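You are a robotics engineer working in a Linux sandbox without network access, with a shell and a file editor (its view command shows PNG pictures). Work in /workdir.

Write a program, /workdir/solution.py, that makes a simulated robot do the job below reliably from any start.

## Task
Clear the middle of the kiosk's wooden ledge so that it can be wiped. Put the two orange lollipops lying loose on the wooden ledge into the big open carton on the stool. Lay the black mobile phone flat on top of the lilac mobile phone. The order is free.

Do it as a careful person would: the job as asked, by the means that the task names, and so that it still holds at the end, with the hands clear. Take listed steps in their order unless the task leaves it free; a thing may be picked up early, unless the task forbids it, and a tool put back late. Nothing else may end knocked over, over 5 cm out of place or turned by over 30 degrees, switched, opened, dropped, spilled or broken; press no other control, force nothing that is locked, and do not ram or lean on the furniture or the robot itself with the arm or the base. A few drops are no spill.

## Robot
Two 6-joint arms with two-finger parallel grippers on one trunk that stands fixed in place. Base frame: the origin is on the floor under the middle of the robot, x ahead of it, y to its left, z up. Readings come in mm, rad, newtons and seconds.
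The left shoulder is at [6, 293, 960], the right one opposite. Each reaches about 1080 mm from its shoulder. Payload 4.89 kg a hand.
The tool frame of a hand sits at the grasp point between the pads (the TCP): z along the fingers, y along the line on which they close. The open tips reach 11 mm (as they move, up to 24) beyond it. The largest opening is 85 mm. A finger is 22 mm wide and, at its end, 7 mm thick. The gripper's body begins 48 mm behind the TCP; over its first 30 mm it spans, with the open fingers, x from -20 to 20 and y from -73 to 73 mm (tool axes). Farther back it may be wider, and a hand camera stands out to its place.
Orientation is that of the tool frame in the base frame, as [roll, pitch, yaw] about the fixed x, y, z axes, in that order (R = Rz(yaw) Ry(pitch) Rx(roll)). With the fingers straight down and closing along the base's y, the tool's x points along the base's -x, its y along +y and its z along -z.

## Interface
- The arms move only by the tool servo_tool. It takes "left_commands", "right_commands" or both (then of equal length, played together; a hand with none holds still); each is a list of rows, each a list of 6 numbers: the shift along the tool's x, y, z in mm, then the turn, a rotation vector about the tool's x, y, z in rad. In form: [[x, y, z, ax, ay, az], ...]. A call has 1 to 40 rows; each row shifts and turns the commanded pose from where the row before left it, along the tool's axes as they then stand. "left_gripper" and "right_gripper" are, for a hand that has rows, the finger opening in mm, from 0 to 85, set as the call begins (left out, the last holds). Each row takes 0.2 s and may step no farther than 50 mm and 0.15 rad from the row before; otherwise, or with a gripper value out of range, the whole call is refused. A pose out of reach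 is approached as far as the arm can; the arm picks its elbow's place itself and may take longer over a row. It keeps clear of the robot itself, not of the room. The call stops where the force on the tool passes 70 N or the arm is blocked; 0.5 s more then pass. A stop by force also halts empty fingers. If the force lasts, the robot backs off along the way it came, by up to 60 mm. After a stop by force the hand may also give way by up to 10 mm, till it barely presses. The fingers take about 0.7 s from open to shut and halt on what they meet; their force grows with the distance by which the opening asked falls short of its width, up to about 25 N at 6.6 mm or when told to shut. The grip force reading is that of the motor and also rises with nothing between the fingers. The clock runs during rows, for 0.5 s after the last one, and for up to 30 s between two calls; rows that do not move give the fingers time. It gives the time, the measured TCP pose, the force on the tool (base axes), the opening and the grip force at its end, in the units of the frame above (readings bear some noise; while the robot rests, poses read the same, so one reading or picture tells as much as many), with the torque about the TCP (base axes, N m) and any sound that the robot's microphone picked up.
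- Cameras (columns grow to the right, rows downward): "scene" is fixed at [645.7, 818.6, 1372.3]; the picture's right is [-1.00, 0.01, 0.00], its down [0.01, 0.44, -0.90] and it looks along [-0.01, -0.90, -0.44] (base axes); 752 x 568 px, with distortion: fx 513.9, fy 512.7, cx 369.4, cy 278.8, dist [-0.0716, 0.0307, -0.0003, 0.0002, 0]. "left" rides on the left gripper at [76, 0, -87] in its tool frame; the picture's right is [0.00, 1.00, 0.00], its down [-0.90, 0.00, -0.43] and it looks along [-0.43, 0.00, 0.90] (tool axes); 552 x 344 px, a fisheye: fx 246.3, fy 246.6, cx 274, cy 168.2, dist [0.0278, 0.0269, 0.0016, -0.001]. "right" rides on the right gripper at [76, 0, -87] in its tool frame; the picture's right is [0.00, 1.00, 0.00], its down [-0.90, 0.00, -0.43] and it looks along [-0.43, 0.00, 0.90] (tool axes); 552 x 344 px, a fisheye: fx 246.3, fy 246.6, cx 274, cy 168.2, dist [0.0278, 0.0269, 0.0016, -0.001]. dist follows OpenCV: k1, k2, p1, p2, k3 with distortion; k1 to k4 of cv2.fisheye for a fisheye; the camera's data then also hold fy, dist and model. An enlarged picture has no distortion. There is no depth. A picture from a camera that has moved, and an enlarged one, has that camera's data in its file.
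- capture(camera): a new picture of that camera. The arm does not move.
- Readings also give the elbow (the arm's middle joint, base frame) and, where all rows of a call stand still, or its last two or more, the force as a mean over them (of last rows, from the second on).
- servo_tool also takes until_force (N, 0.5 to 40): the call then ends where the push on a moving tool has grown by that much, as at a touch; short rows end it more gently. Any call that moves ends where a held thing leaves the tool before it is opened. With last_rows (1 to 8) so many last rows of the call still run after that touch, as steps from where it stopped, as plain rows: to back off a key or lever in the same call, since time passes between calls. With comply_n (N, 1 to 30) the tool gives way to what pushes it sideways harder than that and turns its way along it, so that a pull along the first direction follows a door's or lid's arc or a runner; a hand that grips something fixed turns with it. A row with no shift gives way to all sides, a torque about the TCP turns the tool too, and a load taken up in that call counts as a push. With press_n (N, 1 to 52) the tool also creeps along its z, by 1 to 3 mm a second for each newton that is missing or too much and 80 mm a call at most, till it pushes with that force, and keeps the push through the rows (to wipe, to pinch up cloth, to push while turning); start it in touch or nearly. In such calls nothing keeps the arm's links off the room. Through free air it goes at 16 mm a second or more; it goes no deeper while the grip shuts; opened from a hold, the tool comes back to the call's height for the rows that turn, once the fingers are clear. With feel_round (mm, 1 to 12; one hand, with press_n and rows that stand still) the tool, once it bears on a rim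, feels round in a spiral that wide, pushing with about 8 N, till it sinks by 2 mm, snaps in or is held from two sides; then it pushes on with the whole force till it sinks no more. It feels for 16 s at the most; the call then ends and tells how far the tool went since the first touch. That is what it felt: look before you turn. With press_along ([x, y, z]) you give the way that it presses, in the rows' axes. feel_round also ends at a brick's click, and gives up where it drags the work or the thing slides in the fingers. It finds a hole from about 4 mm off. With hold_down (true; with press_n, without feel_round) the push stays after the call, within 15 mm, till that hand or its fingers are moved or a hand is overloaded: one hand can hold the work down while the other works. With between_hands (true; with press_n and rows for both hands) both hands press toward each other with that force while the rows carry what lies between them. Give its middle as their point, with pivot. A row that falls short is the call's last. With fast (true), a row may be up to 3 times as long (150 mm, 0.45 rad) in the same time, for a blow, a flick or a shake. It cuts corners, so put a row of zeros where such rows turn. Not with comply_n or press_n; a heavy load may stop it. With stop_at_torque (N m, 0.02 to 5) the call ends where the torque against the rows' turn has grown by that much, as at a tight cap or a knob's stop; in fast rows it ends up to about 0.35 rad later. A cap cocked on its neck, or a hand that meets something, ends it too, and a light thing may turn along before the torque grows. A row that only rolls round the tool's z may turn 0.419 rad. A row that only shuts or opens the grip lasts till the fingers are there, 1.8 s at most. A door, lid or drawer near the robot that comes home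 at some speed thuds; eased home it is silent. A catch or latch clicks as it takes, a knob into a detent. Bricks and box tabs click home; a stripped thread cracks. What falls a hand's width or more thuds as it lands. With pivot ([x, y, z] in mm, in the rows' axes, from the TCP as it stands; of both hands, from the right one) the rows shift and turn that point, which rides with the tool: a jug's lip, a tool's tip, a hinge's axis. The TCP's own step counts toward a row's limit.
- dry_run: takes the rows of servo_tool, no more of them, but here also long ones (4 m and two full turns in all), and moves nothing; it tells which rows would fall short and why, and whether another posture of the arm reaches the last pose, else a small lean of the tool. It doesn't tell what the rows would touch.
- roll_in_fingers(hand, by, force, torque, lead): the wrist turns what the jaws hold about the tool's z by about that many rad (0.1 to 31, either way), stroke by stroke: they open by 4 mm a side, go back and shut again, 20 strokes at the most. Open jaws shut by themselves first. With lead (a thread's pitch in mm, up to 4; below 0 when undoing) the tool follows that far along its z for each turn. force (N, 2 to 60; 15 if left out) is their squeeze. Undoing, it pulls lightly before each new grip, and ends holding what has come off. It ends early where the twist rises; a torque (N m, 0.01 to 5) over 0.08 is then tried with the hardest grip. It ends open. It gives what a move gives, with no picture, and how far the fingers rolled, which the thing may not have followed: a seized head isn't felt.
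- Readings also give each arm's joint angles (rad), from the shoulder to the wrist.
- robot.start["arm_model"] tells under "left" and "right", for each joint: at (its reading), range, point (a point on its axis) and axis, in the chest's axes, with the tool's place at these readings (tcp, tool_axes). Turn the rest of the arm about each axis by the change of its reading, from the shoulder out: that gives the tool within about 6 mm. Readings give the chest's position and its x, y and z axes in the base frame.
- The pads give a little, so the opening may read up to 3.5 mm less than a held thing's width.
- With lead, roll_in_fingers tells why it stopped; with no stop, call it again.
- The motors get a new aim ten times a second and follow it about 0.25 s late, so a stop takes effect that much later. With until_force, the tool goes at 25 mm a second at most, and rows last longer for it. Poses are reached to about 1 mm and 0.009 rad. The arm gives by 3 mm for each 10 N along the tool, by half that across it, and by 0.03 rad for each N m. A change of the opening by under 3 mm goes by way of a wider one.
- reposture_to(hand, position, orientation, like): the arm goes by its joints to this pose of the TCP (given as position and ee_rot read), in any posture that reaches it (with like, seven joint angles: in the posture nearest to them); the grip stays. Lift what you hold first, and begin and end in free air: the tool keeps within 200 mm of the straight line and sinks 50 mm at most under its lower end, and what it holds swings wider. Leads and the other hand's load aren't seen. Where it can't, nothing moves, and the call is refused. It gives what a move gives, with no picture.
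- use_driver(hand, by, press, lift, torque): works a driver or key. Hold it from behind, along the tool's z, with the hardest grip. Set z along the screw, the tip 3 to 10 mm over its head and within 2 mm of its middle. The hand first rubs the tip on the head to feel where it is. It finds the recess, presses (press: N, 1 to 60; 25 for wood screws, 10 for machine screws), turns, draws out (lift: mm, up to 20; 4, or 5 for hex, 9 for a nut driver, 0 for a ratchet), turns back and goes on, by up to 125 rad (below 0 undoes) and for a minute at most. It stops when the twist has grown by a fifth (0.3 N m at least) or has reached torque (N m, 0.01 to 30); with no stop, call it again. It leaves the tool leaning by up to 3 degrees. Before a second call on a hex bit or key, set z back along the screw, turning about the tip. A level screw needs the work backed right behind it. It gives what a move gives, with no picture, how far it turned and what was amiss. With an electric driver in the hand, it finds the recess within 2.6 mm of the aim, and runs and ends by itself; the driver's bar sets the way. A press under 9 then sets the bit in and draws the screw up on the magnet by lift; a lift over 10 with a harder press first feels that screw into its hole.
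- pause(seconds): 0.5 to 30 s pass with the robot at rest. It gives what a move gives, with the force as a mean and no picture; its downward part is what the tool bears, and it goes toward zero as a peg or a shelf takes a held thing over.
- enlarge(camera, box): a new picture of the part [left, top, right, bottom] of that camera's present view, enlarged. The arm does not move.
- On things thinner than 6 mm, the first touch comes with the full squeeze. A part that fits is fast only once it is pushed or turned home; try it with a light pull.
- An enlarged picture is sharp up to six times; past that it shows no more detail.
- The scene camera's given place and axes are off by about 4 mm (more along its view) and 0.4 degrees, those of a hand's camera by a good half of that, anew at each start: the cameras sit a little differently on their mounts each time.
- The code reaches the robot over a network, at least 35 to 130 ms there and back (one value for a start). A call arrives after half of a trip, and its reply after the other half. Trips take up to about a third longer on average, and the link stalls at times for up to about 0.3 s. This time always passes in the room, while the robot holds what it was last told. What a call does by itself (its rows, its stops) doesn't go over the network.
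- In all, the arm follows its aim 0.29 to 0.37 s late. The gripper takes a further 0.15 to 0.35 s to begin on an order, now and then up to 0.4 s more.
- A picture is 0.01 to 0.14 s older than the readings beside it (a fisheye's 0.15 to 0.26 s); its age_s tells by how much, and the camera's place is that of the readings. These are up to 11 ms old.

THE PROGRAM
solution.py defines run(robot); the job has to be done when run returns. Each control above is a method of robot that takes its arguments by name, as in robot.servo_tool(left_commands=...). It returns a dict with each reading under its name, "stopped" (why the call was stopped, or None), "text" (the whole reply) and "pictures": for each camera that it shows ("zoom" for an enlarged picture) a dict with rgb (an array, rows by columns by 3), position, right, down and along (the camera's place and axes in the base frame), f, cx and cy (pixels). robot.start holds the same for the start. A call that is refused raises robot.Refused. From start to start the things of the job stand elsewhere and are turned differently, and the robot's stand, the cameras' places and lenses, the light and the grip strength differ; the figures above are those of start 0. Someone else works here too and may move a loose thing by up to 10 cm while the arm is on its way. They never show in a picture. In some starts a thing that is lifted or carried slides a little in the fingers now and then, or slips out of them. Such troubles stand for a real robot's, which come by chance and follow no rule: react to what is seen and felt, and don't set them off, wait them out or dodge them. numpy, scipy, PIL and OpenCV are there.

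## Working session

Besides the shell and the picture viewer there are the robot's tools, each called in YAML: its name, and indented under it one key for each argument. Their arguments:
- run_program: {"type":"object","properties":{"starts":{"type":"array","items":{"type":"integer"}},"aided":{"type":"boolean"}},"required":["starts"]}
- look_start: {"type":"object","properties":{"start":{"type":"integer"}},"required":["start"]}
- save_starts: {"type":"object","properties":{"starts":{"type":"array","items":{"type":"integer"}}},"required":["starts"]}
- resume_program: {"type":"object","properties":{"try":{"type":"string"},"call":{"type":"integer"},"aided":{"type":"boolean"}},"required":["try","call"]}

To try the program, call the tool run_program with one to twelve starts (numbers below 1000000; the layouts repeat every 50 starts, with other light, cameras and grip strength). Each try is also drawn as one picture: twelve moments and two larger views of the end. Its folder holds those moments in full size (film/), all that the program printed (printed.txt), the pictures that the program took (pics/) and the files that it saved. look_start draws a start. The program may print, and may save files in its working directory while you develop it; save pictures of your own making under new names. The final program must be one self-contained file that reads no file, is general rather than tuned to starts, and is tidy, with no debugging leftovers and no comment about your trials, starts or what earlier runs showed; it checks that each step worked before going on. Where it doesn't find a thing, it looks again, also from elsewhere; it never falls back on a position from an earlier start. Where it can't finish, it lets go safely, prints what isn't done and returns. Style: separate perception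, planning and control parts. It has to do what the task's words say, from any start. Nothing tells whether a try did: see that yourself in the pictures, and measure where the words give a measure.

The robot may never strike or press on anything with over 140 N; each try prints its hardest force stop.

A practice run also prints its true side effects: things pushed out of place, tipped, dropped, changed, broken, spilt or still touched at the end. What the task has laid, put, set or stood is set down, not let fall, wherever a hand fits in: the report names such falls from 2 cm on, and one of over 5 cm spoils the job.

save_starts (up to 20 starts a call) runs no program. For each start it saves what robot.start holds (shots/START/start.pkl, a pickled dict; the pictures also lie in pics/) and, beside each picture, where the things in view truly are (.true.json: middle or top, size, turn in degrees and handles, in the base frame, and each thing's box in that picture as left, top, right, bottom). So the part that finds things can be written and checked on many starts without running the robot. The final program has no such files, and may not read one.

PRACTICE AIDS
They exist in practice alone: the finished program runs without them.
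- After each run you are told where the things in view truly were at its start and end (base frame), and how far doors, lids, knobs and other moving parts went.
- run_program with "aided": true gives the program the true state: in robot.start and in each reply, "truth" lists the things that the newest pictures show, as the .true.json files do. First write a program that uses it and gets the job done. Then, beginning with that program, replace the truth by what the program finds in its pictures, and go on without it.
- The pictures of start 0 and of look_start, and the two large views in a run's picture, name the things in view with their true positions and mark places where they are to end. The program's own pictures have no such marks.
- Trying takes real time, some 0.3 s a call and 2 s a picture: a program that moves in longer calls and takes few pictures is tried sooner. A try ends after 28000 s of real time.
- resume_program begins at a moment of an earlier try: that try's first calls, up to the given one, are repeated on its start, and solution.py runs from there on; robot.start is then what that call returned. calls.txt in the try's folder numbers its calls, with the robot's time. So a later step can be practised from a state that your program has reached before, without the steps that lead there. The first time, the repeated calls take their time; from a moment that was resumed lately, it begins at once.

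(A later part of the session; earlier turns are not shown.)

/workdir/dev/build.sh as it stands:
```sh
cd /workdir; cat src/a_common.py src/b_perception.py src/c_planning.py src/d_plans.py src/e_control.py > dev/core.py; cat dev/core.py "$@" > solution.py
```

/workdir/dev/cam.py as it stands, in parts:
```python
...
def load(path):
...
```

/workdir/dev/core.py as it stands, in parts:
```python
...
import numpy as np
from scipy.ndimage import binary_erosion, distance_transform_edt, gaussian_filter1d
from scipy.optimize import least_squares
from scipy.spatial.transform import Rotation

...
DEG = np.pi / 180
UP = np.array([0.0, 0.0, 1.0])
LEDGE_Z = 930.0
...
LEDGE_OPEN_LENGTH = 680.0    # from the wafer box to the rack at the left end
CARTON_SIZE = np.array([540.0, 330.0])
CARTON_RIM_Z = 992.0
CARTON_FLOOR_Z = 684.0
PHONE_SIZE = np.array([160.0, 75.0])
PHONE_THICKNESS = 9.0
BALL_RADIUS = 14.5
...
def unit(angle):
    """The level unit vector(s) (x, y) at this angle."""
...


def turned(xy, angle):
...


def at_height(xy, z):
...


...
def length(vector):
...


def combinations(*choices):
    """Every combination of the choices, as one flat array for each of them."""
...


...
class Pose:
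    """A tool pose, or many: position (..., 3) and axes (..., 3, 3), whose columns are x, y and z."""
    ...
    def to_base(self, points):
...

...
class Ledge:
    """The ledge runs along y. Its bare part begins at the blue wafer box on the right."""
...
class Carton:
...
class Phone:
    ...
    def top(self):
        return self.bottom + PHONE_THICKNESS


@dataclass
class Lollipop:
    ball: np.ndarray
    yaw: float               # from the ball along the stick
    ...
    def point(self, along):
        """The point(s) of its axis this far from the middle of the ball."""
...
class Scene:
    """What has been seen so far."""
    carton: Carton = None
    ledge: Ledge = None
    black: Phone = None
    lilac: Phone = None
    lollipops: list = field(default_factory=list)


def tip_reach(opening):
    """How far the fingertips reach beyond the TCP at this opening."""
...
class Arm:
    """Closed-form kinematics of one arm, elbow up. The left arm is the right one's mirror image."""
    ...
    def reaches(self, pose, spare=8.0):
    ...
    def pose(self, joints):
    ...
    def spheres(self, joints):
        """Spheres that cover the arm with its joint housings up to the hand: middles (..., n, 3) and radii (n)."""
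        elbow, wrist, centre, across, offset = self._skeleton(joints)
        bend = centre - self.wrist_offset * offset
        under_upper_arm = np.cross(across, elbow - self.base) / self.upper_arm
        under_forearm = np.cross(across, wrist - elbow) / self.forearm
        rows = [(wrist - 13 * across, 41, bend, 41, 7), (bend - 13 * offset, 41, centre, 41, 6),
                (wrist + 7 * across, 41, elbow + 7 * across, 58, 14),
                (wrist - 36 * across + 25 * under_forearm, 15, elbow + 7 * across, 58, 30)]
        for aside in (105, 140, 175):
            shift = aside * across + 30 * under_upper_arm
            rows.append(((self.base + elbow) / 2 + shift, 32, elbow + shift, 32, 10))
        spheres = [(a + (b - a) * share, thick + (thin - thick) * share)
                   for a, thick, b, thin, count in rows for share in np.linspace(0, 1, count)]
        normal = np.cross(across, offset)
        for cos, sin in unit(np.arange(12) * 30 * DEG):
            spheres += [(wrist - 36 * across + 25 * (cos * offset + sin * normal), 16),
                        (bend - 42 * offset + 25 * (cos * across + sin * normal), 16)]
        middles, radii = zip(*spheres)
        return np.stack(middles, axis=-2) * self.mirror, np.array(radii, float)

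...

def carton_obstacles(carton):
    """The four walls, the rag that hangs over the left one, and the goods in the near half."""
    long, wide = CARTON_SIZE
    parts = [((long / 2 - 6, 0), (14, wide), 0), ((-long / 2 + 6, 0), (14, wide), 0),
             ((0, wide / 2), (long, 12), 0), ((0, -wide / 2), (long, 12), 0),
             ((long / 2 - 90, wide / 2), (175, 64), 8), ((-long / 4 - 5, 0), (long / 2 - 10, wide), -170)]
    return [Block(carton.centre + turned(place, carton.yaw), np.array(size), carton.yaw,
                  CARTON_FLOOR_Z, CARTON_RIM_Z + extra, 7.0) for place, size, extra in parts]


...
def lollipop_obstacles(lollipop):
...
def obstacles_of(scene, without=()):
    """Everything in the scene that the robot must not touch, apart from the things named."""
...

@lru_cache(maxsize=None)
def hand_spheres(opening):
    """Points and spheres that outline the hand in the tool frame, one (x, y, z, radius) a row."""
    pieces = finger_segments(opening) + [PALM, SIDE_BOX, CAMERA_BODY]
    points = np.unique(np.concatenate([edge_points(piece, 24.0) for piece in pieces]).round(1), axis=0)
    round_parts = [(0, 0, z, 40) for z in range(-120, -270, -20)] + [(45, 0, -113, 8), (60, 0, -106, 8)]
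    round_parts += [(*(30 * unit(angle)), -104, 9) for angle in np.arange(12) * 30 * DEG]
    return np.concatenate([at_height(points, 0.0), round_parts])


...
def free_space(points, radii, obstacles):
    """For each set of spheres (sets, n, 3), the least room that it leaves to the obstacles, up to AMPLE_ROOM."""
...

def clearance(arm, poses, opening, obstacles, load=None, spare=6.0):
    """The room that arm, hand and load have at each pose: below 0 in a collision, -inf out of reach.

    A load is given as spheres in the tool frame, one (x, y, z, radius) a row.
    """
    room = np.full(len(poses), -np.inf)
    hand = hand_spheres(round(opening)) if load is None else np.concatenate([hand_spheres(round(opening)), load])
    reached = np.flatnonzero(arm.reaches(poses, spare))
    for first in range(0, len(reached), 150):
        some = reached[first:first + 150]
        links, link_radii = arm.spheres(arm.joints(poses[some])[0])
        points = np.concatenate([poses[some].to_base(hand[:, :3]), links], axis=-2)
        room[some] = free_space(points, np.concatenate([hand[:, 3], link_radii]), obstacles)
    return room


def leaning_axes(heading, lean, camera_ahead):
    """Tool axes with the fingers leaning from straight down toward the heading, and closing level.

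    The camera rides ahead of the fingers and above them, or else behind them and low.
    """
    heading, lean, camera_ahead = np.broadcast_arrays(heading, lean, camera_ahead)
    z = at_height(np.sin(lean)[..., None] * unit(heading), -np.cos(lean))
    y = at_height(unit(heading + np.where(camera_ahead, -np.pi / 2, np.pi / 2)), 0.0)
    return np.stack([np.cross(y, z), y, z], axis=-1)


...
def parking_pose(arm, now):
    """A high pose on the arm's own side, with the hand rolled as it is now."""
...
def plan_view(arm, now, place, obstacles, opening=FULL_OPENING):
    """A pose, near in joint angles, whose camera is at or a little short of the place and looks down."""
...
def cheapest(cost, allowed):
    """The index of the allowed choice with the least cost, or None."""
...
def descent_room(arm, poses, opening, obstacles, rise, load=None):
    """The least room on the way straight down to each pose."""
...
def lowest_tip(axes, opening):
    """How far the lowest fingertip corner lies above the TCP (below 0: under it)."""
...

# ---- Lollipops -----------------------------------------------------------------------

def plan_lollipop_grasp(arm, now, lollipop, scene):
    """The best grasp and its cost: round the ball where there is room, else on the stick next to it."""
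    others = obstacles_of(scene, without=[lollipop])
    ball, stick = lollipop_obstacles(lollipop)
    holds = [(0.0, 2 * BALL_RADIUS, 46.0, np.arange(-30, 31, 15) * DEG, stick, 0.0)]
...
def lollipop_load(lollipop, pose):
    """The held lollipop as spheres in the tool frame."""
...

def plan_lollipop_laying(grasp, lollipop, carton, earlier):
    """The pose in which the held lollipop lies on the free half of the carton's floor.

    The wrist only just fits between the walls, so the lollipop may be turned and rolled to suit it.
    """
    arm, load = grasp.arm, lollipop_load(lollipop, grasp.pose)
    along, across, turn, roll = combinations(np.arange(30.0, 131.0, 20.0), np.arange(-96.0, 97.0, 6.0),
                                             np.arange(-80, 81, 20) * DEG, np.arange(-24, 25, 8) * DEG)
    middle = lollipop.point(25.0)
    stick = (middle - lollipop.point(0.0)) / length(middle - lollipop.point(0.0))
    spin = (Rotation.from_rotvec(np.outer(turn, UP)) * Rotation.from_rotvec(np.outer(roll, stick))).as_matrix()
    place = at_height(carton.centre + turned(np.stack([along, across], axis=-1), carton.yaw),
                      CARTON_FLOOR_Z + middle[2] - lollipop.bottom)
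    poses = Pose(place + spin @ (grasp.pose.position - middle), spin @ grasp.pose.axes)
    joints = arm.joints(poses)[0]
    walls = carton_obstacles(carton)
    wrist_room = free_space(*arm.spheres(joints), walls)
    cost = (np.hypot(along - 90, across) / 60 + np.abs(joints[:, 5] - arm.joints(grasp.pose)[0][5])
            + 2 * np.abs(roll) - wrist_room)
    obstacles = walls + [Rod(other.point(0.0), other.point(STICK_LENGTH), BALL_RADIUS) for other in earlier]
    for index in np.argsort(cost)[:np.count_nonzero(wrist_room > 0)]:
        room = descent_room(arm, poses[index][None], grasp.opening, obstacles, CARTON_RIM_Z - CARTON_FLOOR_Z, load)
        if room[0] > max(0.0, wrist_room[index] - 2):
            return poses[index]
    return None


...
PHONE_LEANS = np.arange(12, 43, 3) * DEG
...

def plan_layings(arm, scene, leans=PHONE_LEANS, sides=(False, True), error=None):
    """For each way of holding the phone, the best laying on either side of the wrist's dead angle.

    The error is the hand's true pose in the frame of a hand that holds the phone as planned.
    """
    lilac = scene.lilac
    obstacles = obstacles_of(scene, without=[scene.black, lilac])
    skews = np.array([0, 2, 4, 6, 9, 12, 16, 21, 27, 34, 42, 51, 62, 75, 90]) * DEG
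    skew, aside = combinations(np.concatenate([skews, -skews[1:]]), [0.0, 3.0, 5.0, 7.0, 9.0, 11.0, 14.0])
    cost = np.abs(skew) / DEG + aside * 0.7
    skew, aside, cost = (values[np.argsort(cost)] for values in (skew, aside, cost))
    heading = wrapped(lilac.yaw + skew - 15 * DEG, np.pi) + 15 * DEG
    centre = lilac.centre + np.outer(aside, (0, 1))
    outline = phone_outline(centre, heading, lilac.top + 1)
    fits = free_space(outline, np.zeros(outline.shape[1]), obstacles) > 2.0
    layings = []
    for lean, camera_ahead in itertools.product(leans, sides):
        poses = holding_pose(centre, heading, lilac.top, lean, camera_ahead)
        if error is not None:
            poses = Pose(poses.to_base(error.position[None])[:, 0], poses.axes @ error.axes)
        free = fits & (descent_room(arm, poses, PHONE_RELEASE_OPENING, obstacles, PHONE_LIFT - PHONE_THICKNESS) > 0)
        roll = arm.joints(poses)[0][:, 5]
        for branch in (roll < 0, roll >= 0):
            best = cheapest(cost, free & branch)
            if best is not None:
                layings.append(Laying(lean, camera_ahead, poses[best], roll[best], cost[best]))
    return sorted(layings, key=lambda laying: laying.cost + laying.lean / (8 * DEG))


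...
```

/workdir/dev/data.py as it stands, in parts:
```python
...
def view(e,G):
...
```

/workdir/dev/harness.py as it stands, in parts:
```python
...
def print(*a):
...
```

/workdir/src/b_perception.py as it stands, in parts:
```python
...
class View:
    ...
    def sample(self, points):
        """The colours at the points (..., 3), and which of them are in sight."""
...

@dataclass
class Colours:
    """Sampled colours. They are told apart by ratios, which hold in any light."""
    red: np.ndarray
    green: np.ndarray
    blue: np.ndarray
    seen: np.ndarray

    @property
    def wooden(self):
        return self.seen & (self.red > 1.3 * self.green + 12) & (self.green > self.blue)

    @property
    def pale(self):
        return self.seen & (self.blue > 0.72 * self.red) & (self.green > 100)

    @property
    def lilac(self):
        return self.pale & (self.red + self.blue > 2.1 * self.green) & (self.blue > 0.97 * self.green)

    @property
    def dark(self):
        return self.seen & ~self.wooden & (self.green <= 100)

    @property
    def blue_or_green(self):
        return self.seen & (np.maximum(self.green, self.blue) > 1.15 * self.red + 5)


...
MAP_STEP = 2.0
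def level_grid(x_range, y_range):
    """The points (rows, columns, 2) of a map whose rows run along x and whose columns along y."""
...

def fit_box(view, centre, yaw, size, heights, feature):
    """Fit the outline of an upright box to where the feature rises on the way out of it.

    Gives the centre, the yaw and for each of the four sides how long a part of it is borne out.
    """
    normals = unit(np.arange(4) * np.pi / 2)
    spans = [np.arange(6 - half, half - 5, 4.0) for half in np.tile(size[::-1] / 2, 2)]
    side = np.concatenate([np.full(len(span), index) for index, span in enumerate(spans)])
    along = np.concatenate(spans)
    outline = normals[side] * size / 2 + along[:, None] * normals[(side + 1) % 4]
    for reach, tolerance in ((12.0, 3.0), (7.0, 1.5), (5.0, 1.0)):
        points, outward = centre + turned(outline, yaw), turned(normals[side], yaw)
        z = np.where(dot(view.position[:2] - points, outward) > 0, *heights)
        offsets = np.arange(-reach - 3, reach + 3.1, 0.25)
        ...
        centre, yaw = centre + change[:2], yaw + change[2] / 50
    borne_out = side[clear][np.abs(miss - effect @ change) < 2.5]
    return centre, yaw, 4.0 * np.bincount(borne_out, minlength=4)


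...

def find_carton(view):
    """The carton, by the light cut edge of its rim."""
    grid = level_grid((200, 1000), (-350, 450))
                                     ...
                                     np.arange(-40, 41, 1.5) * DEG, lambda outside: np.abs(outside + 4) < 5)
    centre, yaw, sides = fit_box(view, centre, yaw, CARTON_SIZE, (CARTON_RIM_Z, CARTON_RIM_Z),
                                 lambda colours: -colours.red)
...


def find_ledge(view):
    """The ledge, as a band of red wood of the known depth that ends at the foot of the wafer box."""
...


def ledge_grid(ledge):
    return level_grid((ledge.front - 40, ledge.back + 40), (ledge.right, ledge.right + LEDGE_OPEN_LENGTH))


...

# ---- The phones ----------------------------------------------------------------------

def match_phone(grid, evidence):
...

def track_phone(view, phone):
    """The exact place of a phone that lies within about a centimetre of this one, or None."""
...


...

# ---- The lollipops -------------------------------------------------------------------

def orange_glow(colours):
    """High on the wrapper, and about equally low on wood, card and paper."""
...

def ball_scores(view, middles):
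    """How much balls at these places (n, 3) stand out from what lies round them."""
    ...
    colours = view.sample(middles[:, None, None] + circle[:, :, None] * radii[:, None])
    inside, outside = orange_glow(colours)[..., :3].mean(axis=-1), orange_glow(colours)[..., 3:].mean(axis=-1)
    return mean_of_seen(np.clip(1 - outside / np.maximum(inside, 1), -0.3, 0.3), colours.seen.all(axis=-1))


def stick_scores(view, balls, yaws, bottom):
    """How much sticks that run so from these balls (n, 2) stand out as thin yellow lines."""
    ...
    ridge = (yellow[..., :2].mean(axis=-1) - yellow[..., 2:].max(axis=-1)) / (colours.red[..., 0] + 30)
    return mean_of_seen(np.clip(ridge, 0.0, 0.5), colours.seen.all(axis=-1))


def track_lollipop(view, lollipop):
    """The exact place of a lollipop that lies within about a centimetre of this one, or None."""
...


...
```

View /workdir/dev/a.jpg

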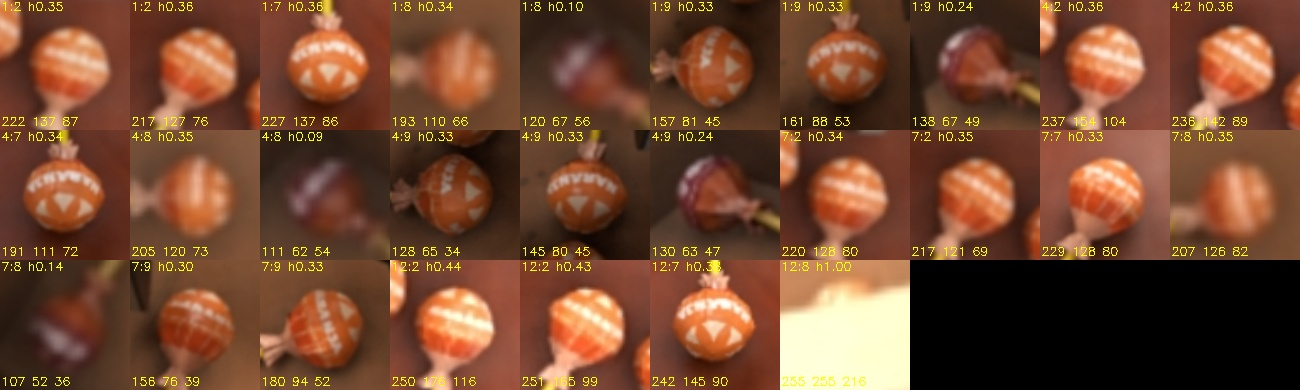

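```bash
cd /workdir; python3 - <<'E'
s=open('src/b_perception.py').read()

a=s.index('def fit_box'); b=s.index('    normals = unit(np.arange(4)')
s=s[:a]+'''@dataclass
class BoxFit:
    centre: np.ndarray
    yaw: float
    in_sight: float          # length of the outline that the view shows
    borne_out: np.ndarray    # for each of the four sides, the length along which an edge was found


def fit_box(view, centre, yaw, size, heights, feature):
    """Fit the outline of an upright box to where the feature rises on the way out of it."""
'''+s[b:]
s=s.replace('''    borne_out = side[clear][np.abs(miss - effect @ change) < 2.5]
    return centre, yaw, 4.0 * np.bincount(borne_out, minlength=4)
''','''    on_edge = side[clear][np.abs(miss - effect @ change) < 2.5]
    return BoxFit(centre, yaw, 4.0 * colours.seen.all(axis=1).sum(), 4.0 * np.bincount(on_edge, minlength=4))
''')
s=s.replace('''def find_carton(view):
''','''def fit_rim(view, centre, yaw):
    return fit_box(view, centre, yaw, CARTON_SIZE, (CARTON_RIM_Z, CARTON_RIM_Z), lambda colours: -colours.red)


def find_carton(view):
''')
a=s.index('    centre, yaw, sides = fit_box(view, centre, yaw, CARTON_SIZE'); b=s.index('def find_ledge')
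s=s[:a]+'''    fit = fit_rim(view, centre, yaw)
    far, left, _, right = fit.borne_out
    return Carton(fit.centre, fit.yaw) if far > 150 and left + right > 120 else None


def carton_has_moved(view, carton):
    fit = fit_rim(view, carton.centre, carton.yaw)
    return fit.borne_out.sum() < 0.3 * (fit.in_sight - 180)


'''+s[b:]
a=s.index('def ledge_grid'); b=s.index('# ---- The phones')
s=s[:a]+'''def ledge_grid(ledge, beyond=0.0):
    return level_grid((ledge.front - beyond, ledge.back + beyond), (ledge.right, ledge.right + LEDGE_OPEN_LENGTH))


def floor_grid(carton):
    long, wide = CARTON_SIZE / 2 - 10
    return carton.centre + turned(level_grid((-long, long), (-wide, wide)), carton.yaw)


'''+s[b:]
a=s.index('def track_phone'); b=s.index('# ---- The lollipops')
s=s[:a]+'''def fit_phone(view, phone):
    """The exact place of a phone that lies within about a centimetre of this one, or None."""
    fit = fit_box(view, phone.centre, phone.yaw, PHONE_SIZE, (phone.bottom + 1, phone.top - 1),
                  lambda colours: colours.red - colours.green)
    found = fit.borne_out.sum() > max(60.0, 0.4 * fit.in_sight)
    return replace(phone, centre=fit.centre, yaw=fit.yaw) if found else None


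def find_lilac_phone(view, ledge):
    grid = ledge_grid(ledge, 40.0)
    colours = view.sample(at_height(grid, LEDGE_Z + PHONE_THICKNESS))
    rough = match_phone(grid, np.select([colours.lilac, colours.pale, colours.wooden], [1.0, 0.2, -1.0]))
    return rough and fit_phone(view, rough)


def find_black_phone(view, ledge, lilac):
    grid = ledge_grid(ledge, -4.0)
    colours = view.sample(at_height(grid, LEDGE_Z + PHONE_THICKNESS / 2))
    rough = match_phone(grid, np.select([colours.wooden | colours.lilac, colours.dark, colours.pale], [-1.0, 1.0, 0.1]))
    if rough and lilac and lilac.outside(rough.centre) < 0:
        rough.bottom = lilac.top
    return rough and fit_phone(view, rough)


def shows_phone(view, phone):
    seen = fit_phone(view, phone)
    return seen is not None and length(seen.centre - phone.centre) < 8.0 and abs(seen.yaw - phone.yaw) < 5 * DEG


def lilac_phone_has_moved(view, ledge, lilac):
    """Whether lilac shows beside the place where that phone was seen, or wood within it."""
    grid = ledge_grid(ledge)
    colours = view.sample(at_height(grid, lilac.top))
    outside = lilac.outside(grid)
    wrong = (colours.lilac & (outside > 10) & (outside < 110)) | (colours.wooden & (outside < -10))
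    return np.count_nonzero(wrong) * MAP_STEP ** 2 > 800


'''+s[b:]
s=s.replace('-0.3, 0.3), colours.seen','-0.5, 0.5), colours.seen').replace('np.clip(ridge, 0.0, 0.5)','np.clip(ridge, 0.0, 0.7)')
a=s.index('def ball_scores'); b=s.index('    inside, outside = orange_glow')
s=s[:a]+'''def sample_rings(view, middles, radii):
    """The colours (n, 20, radii) on circles that face the camera, round the middles (n, 3)."""
    sight = (middles - view.position) / length(middles - view.position)[:, None]
    right = np.cross(sight, view.axes[1])
    right /= length(right)[:, None]
    circle = unit(np.arange(20) * 18 * DEG) @ np.stack([right, np.cross(sight, right)], axis=1)
    return view.sample(middles[:, None, None] + circle[:, :, None] * radii[:, None])


def ball_scores(view, middles):
    """How much balls at these places (n, 3) stand out from what lies round them."""
    colours = sample_rings(view, middles, BALL_RADIUS + np.arange(-5.0, 6.0, 2.0))
'''+s[b:]
a=s.index('def track_lollipop')
s=s[:a]+'''def fit_lollipop(view, lollipop, steps):
    """The lollipop shifted and turned by up to three of each step to suit the view, and its ball's and stick's scores."""
    for step in steps:
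        x, y, turn = combinations(*[np.arange(-3, 4) * step] * 3)
        balls, yaws = lollipop.ball + np.stack([x, y], axis=-1), lollipop.yaw + turn / 60
        ball = ball_scores(view, at_height(balls, lollipop.bottom + BALL_RADIUS))
        stick = stick_scores(view, balls, yaws, lollipop.bottom)
        best = np.argmax(ball + stick / 2)
        lollipop = replace(lollipop, ball=balls[best], yaw=yaws[best])
    return lollipop, ball[best], stick[best]


def find_lollipops(view, grid, bottom):
    """The orange lollipops that lie at this height, with their balls within the map."""
    colours = view.sample(at_height(grid, bottom + BALL_RADIUS))
    glow = orange_glow(colours)
    blobs = (cv2.GaussianBlur(glow, (0, 0), 3.5) - cv2.GaussianBlur(glow, (0, 0), 10.0)) * colours.seen
    peaks = (blobs == cv2.dilate(blobs, np.ones((9, 9)))) & (blobs > 8.0)
    yaws = np.arange(0, 360, 2) * DEG
    found = []
    for peak in grid[peaks][np.argsort(-blobs[peaks])[:40]]:
        yaw = yaws[stick_scores(view, np.tile(peak, (len(yaws), 1)), yaws, bottom).argmax()]
        lollipop, ball, stick = fit_lollipop(view, Lollipop(peak, yaw, bottom), (2.5, 1.0, 0.4))
        orange = sample_rings(view, lollipop.point([0.0]), np.array([4.0, 8.0, 11.0])).orange.mean()
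        new = all(length(lollipop.ball - other.ball) > 1.5 * BALL_RADIUS for other in found)
        if new and ball > 0.22 and stick > 0.08 and orange > 0.65:
            found.append(lollipop)
    return found


def shows_lollipop(view, lollipop):
    """Whether the lollipop is still in its place. The fingers may hide either its ball or its stick."""
    _, ball, stick = fit_lollipop(view, lollipop, (1.2,))
    return max(ball, stick) > 0.22


'''
s=s.replace('''    @property
    def blue_or_green''','''    @property
    def orange(self):
        hue = (self.green - self.blue) / np.maximum(self.red - self.blue, 1.0)
        return self.seen & (hue > 0.22) & (hue < 0.8) & (self.red > 1.15 * self.blue)

    @property
    def blue_or_green''')
open('src/b_perception.py','w').write(s)

s=open('src/a_common.py').read()
s=s.replace('from scipy.ndimage import binary_erosion, ','from scipy.ndimage import ').replace('from scipy.optimize import least_squares\n','')
s=s.replace('''        return self.bottom + PHONE_THICKNESS
''','''        return self.bottom + PHONE_THICKNESS

    def outside(self, xy):
        """How far the point(s) lie outside its outline; below 0 within it."""
        return (np.abs(turned(xy - self.centre, -self.yaw)) - PHONE_SIZE / 2).max(axis=-1)
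''')
s=s.replace('''    lollipops: list = field(default_factory=list)
''','''    lollipops: list = field(default_factory=list)      # on the ledge
    in_carton: list = field(default_factory=list)
''')
open('src/a_common.py','w').write(s)

s=open('src/c_planning.py').read()
s=s.replace('def carton_obstacles(carton):','def carton_obstacles(carton, margin=10.0):')
s=s.replace("((-long / 4 - 5, 0), (long / 2 - 10, wide), -170)]","((-long / 4 + 18, 0), (long / 2 + 36, wide), -205)]").replace("CARTON_RIM_Z + extra, 7.0)","CARTON_RIM_Z + extra, margin)")
s=s.replace("for aside in (105, 140, 175):","for aside in (105, 142, 180):").replace("+ 30 * under_upper_arm","+ 34 * under_upper_arm")
open('src/c_planning.py','w').write(s)

s=open('src/d_plans.py').read()
a=s.index('def plan_lollipop_laying'); b=s.index('# ---- The phone')
s=s[:a]+'''def roomiest_wrist_poses(arm, carton, walls):
    """For each lean of the hand and each place along the carton's floor, the pose midway between the walls."""
    along, forward, outward, across = combinations(np.arange(40.0, 141.0, 20.0), np.arange(-24, 25, 8) * DEG,
                                                   np.arange(0, 43, 6) * DEG, np.arange(-110.0, 100.0, 5.0))
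    own_side = -arm.mirror[1]
    axes = leaning_axes(np.arctan2(own_side * outward, forward), np.hypot(outward, forward), True)
    spots = carton.centre + turned(np.stack([along, own_side * across], axis=-1), carton.yaw)
    poses = Pose(at_height(spots, CARTON_FLOOR_Z + 5) - tip_reach(BALL_RADIUS) * axes[..., 2], axes)
    room = wrist_clearance(arm, poses, walls).reshape(-1, len(np.unique(across)))
    best = np.arange(len(room)) * room.shape[1] + room.argmax(axis=1)
    return poses[best[room.max(axis=1) > 0]]


def plan_lollipop_laying(arm, now, opening, load, scene):
    """The pose in which the held lollipop rests on the free part of the carton's floor, or None.

    The wrist only just fits between the walls, so the lollipop is turned and rolled to suit it.
    """
    walls = carton_obstacles(scene.carton, -CARTON_GIVE)
    wrists = roomiest_wrist_poses(arm, scene.carton, walls)
    index, spin = combinations(np.arange(len(wrists)), np.arange(0, 360, 15) * DEG)
    axes = wrists.axes[index] @ Rotation.from_rotvec(np.outer(spin, UP)).as_matrix()
    undersides = axes[:, 2] @ load[:, :3].T - load[:, 3]
    lowest = np.minimum(undersides.min(axis=1), lowest_tip(axes, opening))
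    poses = Pose(at_height(wrists.position[index, :2], CARTON_FLOOR_Z - lowest), axes)
    ball_gap = undersides[:, 0] - lowest
    poses, ball_gap = poses[ball_gap < 8.0], ball_gap[ball_gap < 8.0]
    lying = [replace(part, radius=part.radius + 5) for other in scene.in_carton for part in lollipop_obstacles(other)]
    room = descent_room(arm, poses, opening + RELEASE_GAP, walls, 110.0, load)
    roll = np.abs(arm.joints(poses)[0][:, 5] - arm.joints(now)[0][5])
    best = cheapest(ball_gap / 3 + roll - room,
                    (room > 0) & (clearance(arm, poses, opening + RELEASE_GAP, lying, load) > 0))
    return None if best is None else poses[best]


'''+s[b:]
s=s.replace('''# ---- Lollipops -----------------------------------------------------------------------
''','''# ---- Lollipops -----------------------------------------------------------------------

RELEASE_GAP = 10.0           # by how much the fingers open to let go
CARTON_GIVE = 5.0            # how far a wall of the carton may be brushed aside where there is no other way

''')
s=s.replace('''def plan_layings(arm, scene, leans=PHONE_LEANS, sides=(False, True), error=None):
    """For each way of holding the phone, the best laying on either side of the wrist's dead angle.

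    The error is the hand's true pose in the frame of a hand that holds the phone as planned.
    """''','''def plan_layings(arm, scene):
    """For each way of holding the phone, the best laying on either side of the wrist's dead angle."""''')
s=s.replace("itertools.product(leans, sides)","itertools.product(PHONE_LEANS, (False, True))")
s=s.replace('''        if error is not None:
            poses = Pose(poses.to_base(error.position[None])[:, 0], poses.axes @ error.axes)
''','')
open('src/d_plans.py','w').write(s)

s=open('src/c_planning.py').read()
a=s.index('def clearance('); b=s.index('def leaning_axes')
s=s[:a]+'''def wrist_clearance(arm, poses, obstacles, carried=WRIST_SPHERES, spare=6.0):
    """The room that the arm and the spheres that it carries have at each pose: below 0 in a collision."""
    room = np.full(len(poses), -np.inf)
    joints, slack = arm.joints(poses)
    reached = np.flatnonzero(slack > spare)
    for first in range(0, len(reached), 150):
        some = reached[first:first + 150]
        links, link_radii = arm.spheres(joints[some])
        points = np.concatenate([poses[some].to_base(carried[:, :3]), links], axis=-2)
        room[some] = free_space(points, np.concatenate([carried[:, 3], link_radii]), obstacles)
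    return room


def clearance(arm, poses, opening, obstacles, load=None, spare=6.0):
    """The room that arm, hand and load have at each pose: below 0 in a collision, -inf out of reach.

    A load is given as spheres in the tool frame, one (x, y, z, radius) a row.
    """
    room = np.full(len(poses), -np.inf)
    carried = hand_spheres(round(opening)) if load is None else np.concatenate([hand_spheres(round(opening)), load])
    reached = arm.reaches(poses, spare)
    room[reached] = wrist_clearance(arm, poses[reached], obstacles, carried, spare)
    return room


'''+s[b:]
s=s.replace('''@lru_cache(maxsize=None)
''','''WRIST_SPHERES = np.array([(0.0, 0.0, z, 41.0) for z in range(-120, -270, -20)])


@lru_cache(maxsize=None)
''')
s=s.replace("round_parts = [(0, 0, z, 40) for z in range(-120, -270, -20)] + [(45","round_parts = [(45").replace("[at_height(points, 0.0), round_parts]","[at_height(points, 0.0), round_parts, WRIST_SPHERES]")
open('src/c_planning.py','w').write(s)
E
sh dev/build.sh; cat > dev/t6.py <<'E'
import sys,pickle,time
exec(open('dev/core.py').read())
np.set_printoptions(suppress=True,precision=2,linewidth=200)
st=pickle.load(open('shots/0/start.pkl','rb')); L=Arm('left',st)
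for o in map(np.array,((-50,0),(-50,50),(0,0),(0,50),(50,0),(50,50))):
    lo=[Lollipop(np.array(c)+o-35*unit(y*DEG),y*DEG) for c,y in (((934,141),-15),((915,98),-30))]
    sc=Scene(Carton(np.array([547,21])+o,9.8*DEG),Ledge(850+o[0],-308+o[1]),None,None,lo)
    now=plan_view(L,parking_pose(L,Pose(np.array(st['left_position']),Rotation.from_euler('xyz',st['left_ee_rot']).as_matrix())),np.array([910+o[0],62+o[1],1190.]),obstacles_of(sc))
    while sc.lollipops:
        (c,g),l=min(((plan_lollipop_grasp(L,now,l,sc),l) for l in sc.lollipops),key=lambda x:x[0][0])
        t=time.time(); load=lollipop_load(l,g.pose); d=plan_lollipop_laying(L,g.pose,g.width,load,sc)
        sc.lollipops=[x for x in sc.lollipops if x is not l]
        if d is None: print(o,'NONE'); continue
        b,e=d.to_base(load[[0,-1],:3]); sc.in_carton.append(Lollipop(b[:2],np.arctan2(*(e-b)[1::-1]),684.))
        print(o,f'w{g.width} lean{np.degrees(np.arccos(-g.pose.axes[2,2])):.0f} ball',turned(b[:2]-sc.carton.centre,-sc.carton.yaw).round(),(b[2]-698.5).round(),'end',turned(e[:2]-sc.carton.centre,-sc.carton.yaw).round(),(e[2]-686).round(),'z',d.axes[:,2],'room',clearance(L,d[None],g.width+10,carton_obstacles(sc.carton,0.),load),'roll',L.joints(g.pose)[0][5].round(1),L.joints(d)[0][5].round(1),f't{time.time()-t:.1f}')
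E
python3 dev/t6.py
```

```text
[-50   0] w4.0 lean0 ball [ 97. -67.] 0.0 end [ 155. -130.] 4.0 z [ 0.14  0.1  -0.98] room [0.67] roll -0.3 -0.1 t0.2
[-50   0] w29.0 lean0 ball [117. -39.] 4.0 end [201. -22.] 25.0 z [ 0.14  0.31 -0.94] room [2.88] roll -2.7 -1.7 t0.2
[-50  50] w4.0 lean0 ball [101. -35.] 5.0 end [ 148. -105.] 0.0 z [ 0.14  0.21 -0.97] room [6.65] roll -0.4 -0.4 t0.2
[-50  50] w29.0 lean0 ball [137. -34.] 7.0 end [210. -78.] 7.0 z [ 0.14  0.31 -0.94] room [4.94] roll -2.8 -2.5 t0.3
[0 0] w4.0 lean8 ball [128. -71.] 7.0 end [ 54. -32.] 0.0 z [ 0.    0.21 -0.98] room [3.19] roll -0.3 -2.9 t0.2
[0 0] w29.0 lean4 ball [ 60. -81.] 7.0 end [ 136. -115.] 0.0 z [ 0.    0.1  -0.99] room [1.07] roll -2.7 -2.3 t0.2
[ 0 50] w4.0 lean8 ball [112. -74.] 4.0 end [ 184. -118.] 0.0 z [ 0.14  0.1  -0.98] room [4.03] roll -0.4 0.0 t0.2
[ 0 50] w29.0 lean0 ball [ 99. -30.] 6.0 end [70. 51.] 30.0 z [ 0.    0.31 -0.95] room [6.47] roll -2.8 -0.0 t0.2
[50  0] w29.0 lean24 ball [ 80. -51.] 2.0 end [41. 24.] 0.0 z [-0.14  0.21 -0.97] room [1.16] roll -2.8 0.0 t0.1
[50  0] w29.0 lean12 ball [119. -39.] 4.0 end [186.  14.] 5.0 z [ 0.    0.31 -0.95] room [-4.36] roll -0.3 1.3 t0.2
[50 50] w29.0 lean24 ball [100. -26.] 2.0 end [69. 53.] 0.0 z [ 0.    0.31 -0.95] room [5.36] roll -2.8 -0.1 t0.2
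[50 50] w29.0 lean8 ball [139. -34.] 5.0 end [222. -20.] 1.0 z [ 0.    0.31 -0.95] room [0.65] roll -0.4 0.7 t0.2
```

```bash
cd /workdir && ls -la . src dev && wc -l src/* && cat src/a_common.py && cat dev/build.sh
```

```text
.:
total 104
drwxr-xr-x  8 agent agent  4096 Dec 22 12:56 .
drwxr-xr-x 22 root  root   4096 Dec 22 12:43 ..
drwxr-xr-x  2 agent agent  4096 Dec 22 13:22 dev
drwxr-xr-x  2 agent agent  4096 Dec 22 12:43 pics
drwxr-xr-x 21 agent agent  4096 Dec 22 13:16 runs
drwxr-xr-x 32 agent agent  4096 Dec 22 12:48 shots
-rw-r--r--  1 agent agent 71791 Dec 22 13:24 solution.py
drwxr-xr-x  2 agent agent  4096 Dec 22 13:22 src
drwxr-xr-x  3 agent agent  4096 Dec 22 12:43 start0

dev:
total 3496
drwxr-xr-x 2 agent agent   4096 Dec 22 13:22 .
drwxr-xr-x 8 agent agent   4096 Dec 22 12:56 ..
-rw-r--r-- 1 agent agent 146247 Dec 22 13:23 a.jpg
-rw-r--r-- 1 agent agent 363722 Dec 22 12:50 b.jpg
-rw-r--r-- 1 agent agent   3890 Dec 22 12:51 base.py
-rw-r--r-- 1 agent agent    153 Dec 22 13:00 build.sh
-rw-r--r-- 1 agent agent   2521 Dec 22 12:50 cam.py
-rw-r--r-- 1 agent agent  71791 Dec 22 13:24 core.py
-rw-r--r-- 1 agent agent   1076 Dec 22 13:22 data.py
-rw-r--r-- 1 agent agent   1821 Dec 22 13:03 harness.py
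-rw-r--r-- 1 agent agent    972 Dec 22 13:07 lg.py
-rw-r--r-- 1 agent agent    810 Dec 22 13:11 moves.py
-rw-r--r-- 1 agent agent    556 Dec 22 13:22 p1.py
-rw-r--r-- 1 agent agent   1370 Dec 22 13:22 p2.py
-rw-r--r-- 1 agent agent   1105 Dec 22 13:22 p3.py
-rw-r--r-- 1 agent agent 563604 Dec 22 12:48 scenes0.jpg
-rw-r--r-- 1 agent agent 609919 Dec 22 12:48 scenes1.jpg
-rw-r--r-- 1 agent agent 605153 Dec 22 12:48 scenes2.jpg
-rw-r--r-- 1 agent agent 584373 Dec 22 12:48 scenes3.jpg
-rw-r--r-- 1 agent agent 525305 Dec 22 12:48 scenes4.jpg
-rw-r--r-- 1 agent agent    659 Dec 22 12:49 sheet.py
-rw-r--r-- 1 agent agent   1237 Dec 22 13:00 stubs.py
-rw-r--r-- 1 agent agent    869 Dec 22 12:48 summ.py
-rw-r--r-- 1 agent agent   2224 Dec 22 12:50 t1.py
-rw-r--r-- 1 agent agent    829 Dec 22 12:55 t2.py
-rw-r--r-- 1 agent agent   1932 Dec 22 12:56 t3.py
-rw-r--r-- 1 agent agent   1073 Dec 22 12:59 t4.py
-rw-r--r-- 1 agent agent   2269 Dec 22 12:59 t5.py
-rw-r--r-- 1 agent agent   1490 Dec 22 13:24 t6.py
-rw-r--r-- 1 agent agent   1183 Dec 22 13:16 t7.py
-rw-r--r-- 1 agent agent   1308 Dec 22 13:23 t8.py
-rw-r--r-- 1 agent agent   1835 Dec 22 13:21 t9.py

src:
total 88
drwxr-xr-x 2 agent agent  4096 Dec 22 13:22 .
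drwxr-xr-x 8 agent agent  4096 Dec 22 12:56 ..
-rw-r--r-- 1 agent agent  6234 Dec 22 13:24 a_common.py
-rw-r--r-- 1 agent agent 16002 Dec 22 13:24 b_perception.py
-rw-r--r-- 1 agent agent 12756 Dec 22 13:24 c_planning.py
-rw-r--r-- 1 agent agent 19587 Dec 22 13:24 d_plans.py
-rw-r--r-- 1 agent agent 17212 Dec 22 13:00 e_control.py
  187 src/a_common.py
  320 src/b_perception.py
  249 src/c_planning.py
  372 src/d_plans.py
  379 src/e_control.py
 1507 total
"""Clear the kiosk's ledge: the two orange lollipops go into the carton, the black phone onto the lilac one.

Units are mm, rad and N, in the robot's base frame unless said otherwise. Sizes and heights of the
furniture and of the things are known; where everything stands is measured with the hand cameras.
"""
import itertools
from dataclasses import dataclass, field, replace
from functools import lru_cache

import cv2
import numpy as np
from scipy.ndimage import distance_transform_edt, gaussian_filter1d
from scipy.spatial.transform import Rotation

# ======================================================================================
# The workplace
# ======================================================================================

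DEG = np.pi / 180
UP = np.array([0.0, 0.0, 1.0])

LEDGE_Z = 930.0
LEDGE_DEPTH = 190.0
LEDGE_BARE_LENGTH = 500.0    # from the wafer box to the delivery notes
LEDGE_OPEN_LENGTH = 680.0    # from the wafer box to the rack at the left end
CARTON_SIZE = np.array([540.0, 330.0])
CARTON_RIM_Z = 992.0
CARTON_FLOOR_Z = 684.0
PHONE_SIZE = np.array([160.0, 75.0])
PHONE_THICKNESS = 9.0
BALL_RADIUS = 14.5
STICK_RADIUS = 2.0
STICK_LENGTH = 85.0          # from the middle of the ball to the stick's end
FULL_OPENING = 85.0
FINGER_HALF_WIDTH = 11.0


def unit(angle):
    """The level unit vector(s) (x, y) at this angle."""
    return np.stack([np.cos(angle), np.sin(angle)], axis=-1)


def turned(xy, angle):
    xy = np.asarray(xy, float)
    return xy[..., :1] * unit(angle) + xy[..., 1:2] * unit(angle + np.pi / 2)


def at_height(xy, z):
    xy = np.asarray(xy, float)
    return np.concatenate([xy, np.broadcast_to(z, xy.shape[:-1])[..., None]], axis=-1)


def wrapped(angle, period=2 * np.pi):
    return (angle + period / 2) % period - period / 2


def dot(a, b):
    return np.sum(a * b, axis=-1)


def length(vector):
    return np.linalg.norm(vector, axis=-1)


def combinations(*choices):
    """Every combination of the choices, as one flat array for each of them."""
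    return [grid.ravel() for grid in np.meshgrid(*choices, indexing="ij")]


@dataclass
class Pose:
    """A tool pose, or many: position (..., 3) and axes (..., 3, 3), whose columns are x, y and z."""
    position: np.ndarray
    axes: np.ndarray

    def __getitem__(self, index):
        return Pose(self.position[index], self.axes[index])

    def __len__(self):
        return len(self.position)

    def shifted(self, by):
        return Pose(self.position + by, self.axes)

    def to_base(self, points):
        return self.position[..., None, :] + points @ np.swapaxes(self.axes, -1, -2)

    def to_tool(self, points):
        return (points - self.position) @ self.axes

    @staticmethod
    def joined(paths):
        return Pose(np.concatenate([p.position for p in paths]), np.concatenate([p.axes for p in paths]))


@dataclass
class Ledge:
    """The ledge runs along y. Its bare part begins at the blue wafer box on the right."""
    front: float
    right: float

    @property
    def back(self):
        return self.front + LEDGE_DEPTH


@dataclass
class Carton:
    centre: np.ndarray
    yaw: float               # of the long side


@dataclass
class Phone:
    centre: np.ndarray
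    yaw: float               # of the long side
    bottom: float = LEDGE_Z

    @property
    def top(self):
        return self.bottom + PHONE_THICKNESS

    def outside(self, xy):
        """How far the point(s) lie outside its outline; below 0 within it."""
        return (np.abs(turned(xy - self.centre, -self.yaw)) - PHONE_SIZE / 2).max(axis=-1)


@dataclass
class Lollipop:
    ball: np.ndarray
    yaw: float               # from the ball along the stick
    bottom: float = LEDGE_Z

    def point(self, along):
        """The point(s) of its axis this far from the middle of the ball."""
        along = np.asarray(along, float)
        height = BALL_RADIUS - (BALL_RADIUS - STICK_RADIUS) * along / STICK_LENGTH
        return at_height(self.ball + along[..., None] * unit(self.yaw), self.bottom + height)


@dataclass
class Scene:
    """What has been seen so far."""
    carton: Carton = None
    ledge: Ledge = None
    black: Phone = None
    lilac: Phone = None
    lollipops: list = field(default_factory=list)      # on the ledge
    in_carton: list = field(default_factory=list)


def tip_reach(opening):
    """How far the fingertips reach beyond the TCP at this opening."""
    return float(np.interp(opening, [0, 10, 20, 40, 60, 75, 85], [24.0, 24.3, 24.0, 22.3, 18.6, 14.5, 11.0]))


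def finger_segments(opening):
    """The fingers' links, each as the eight corners of a convex piece in the tool frame."""
    pad, tip = opening / 2, tip_reach(opening)
    knuckle = np.interp(opening, [0, 30, 85], [57, 63, 68]), np.interp(opening, [0, 30, 85], [-64, -72, -92])
    outlines = [
        (11, [(pad, tip), (pad + 7, tip), (pad + 7, tip - 37), (pad, tip - 37)]),
        (8, [(pad + 7, tip - 6), (pad + 12, tip - 6), (pad + 13, tip - 37), (pad + 7, tip - 37)]),
        (11, [(pad + 13, tip - 37), (pad + 27, tip - 45), (pad + 30, tip - 50), (pad, tip - 52)]),
        (11, [(pad + 30, tip - 50), (pad + 18, tip - 50), (knuckle[0] - 14, knuckle[1]), knuckle]),
        (19, [(pad - 1, tip - 40), (pad + 12, tip - 41), (24, -88), (6, -80)]),
    ]
    return [np.array([(x, side * y, z) for x in (-half, half) for y, z in outline], float)
            for side in (-1, 1) for half, outline in outlines]


def box_corners(x, y, z):
    return np.array([(a, b, c) for a in x for b, c in ((y[0], z[0]), (y[1], z[0]), (y[1], z[1]), (y[0], z[1]))], float)


PALM = box_corners((-16, 16), (-42, 42), (-98, -50))
SIDE_BOX = box_corners((-56, -34), (-17, 17), (-120, -77))
CAMERA_BODY = np.array([(x, y, z) for y in (-14, 14) for x, z in ((86, -78), (97, -101), (72, -115), (60, -91))], float)


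def edge_points(corners, spacing):
    """Points along the twelve edges of a piece whose corners are two rings of four."""
    edges = [(ring + i, ring + (i + 1) % 4) for ring in (0, 4) for i in range(4)] + [(i, i + 4) for i in range(4)]
    return np.concatenate([np.linspace(corners[a], corners[b], int(length(corners[b] - corners[a]) / spacing) + 2)
                           for a, b in edges])


cd /workdir; cat src/a_common.py src/b_perception.py src/c_planning.py src/d_plans.py src/e_control.py > dev/core.py; cat dev/core.py "$@" > solution.py
```

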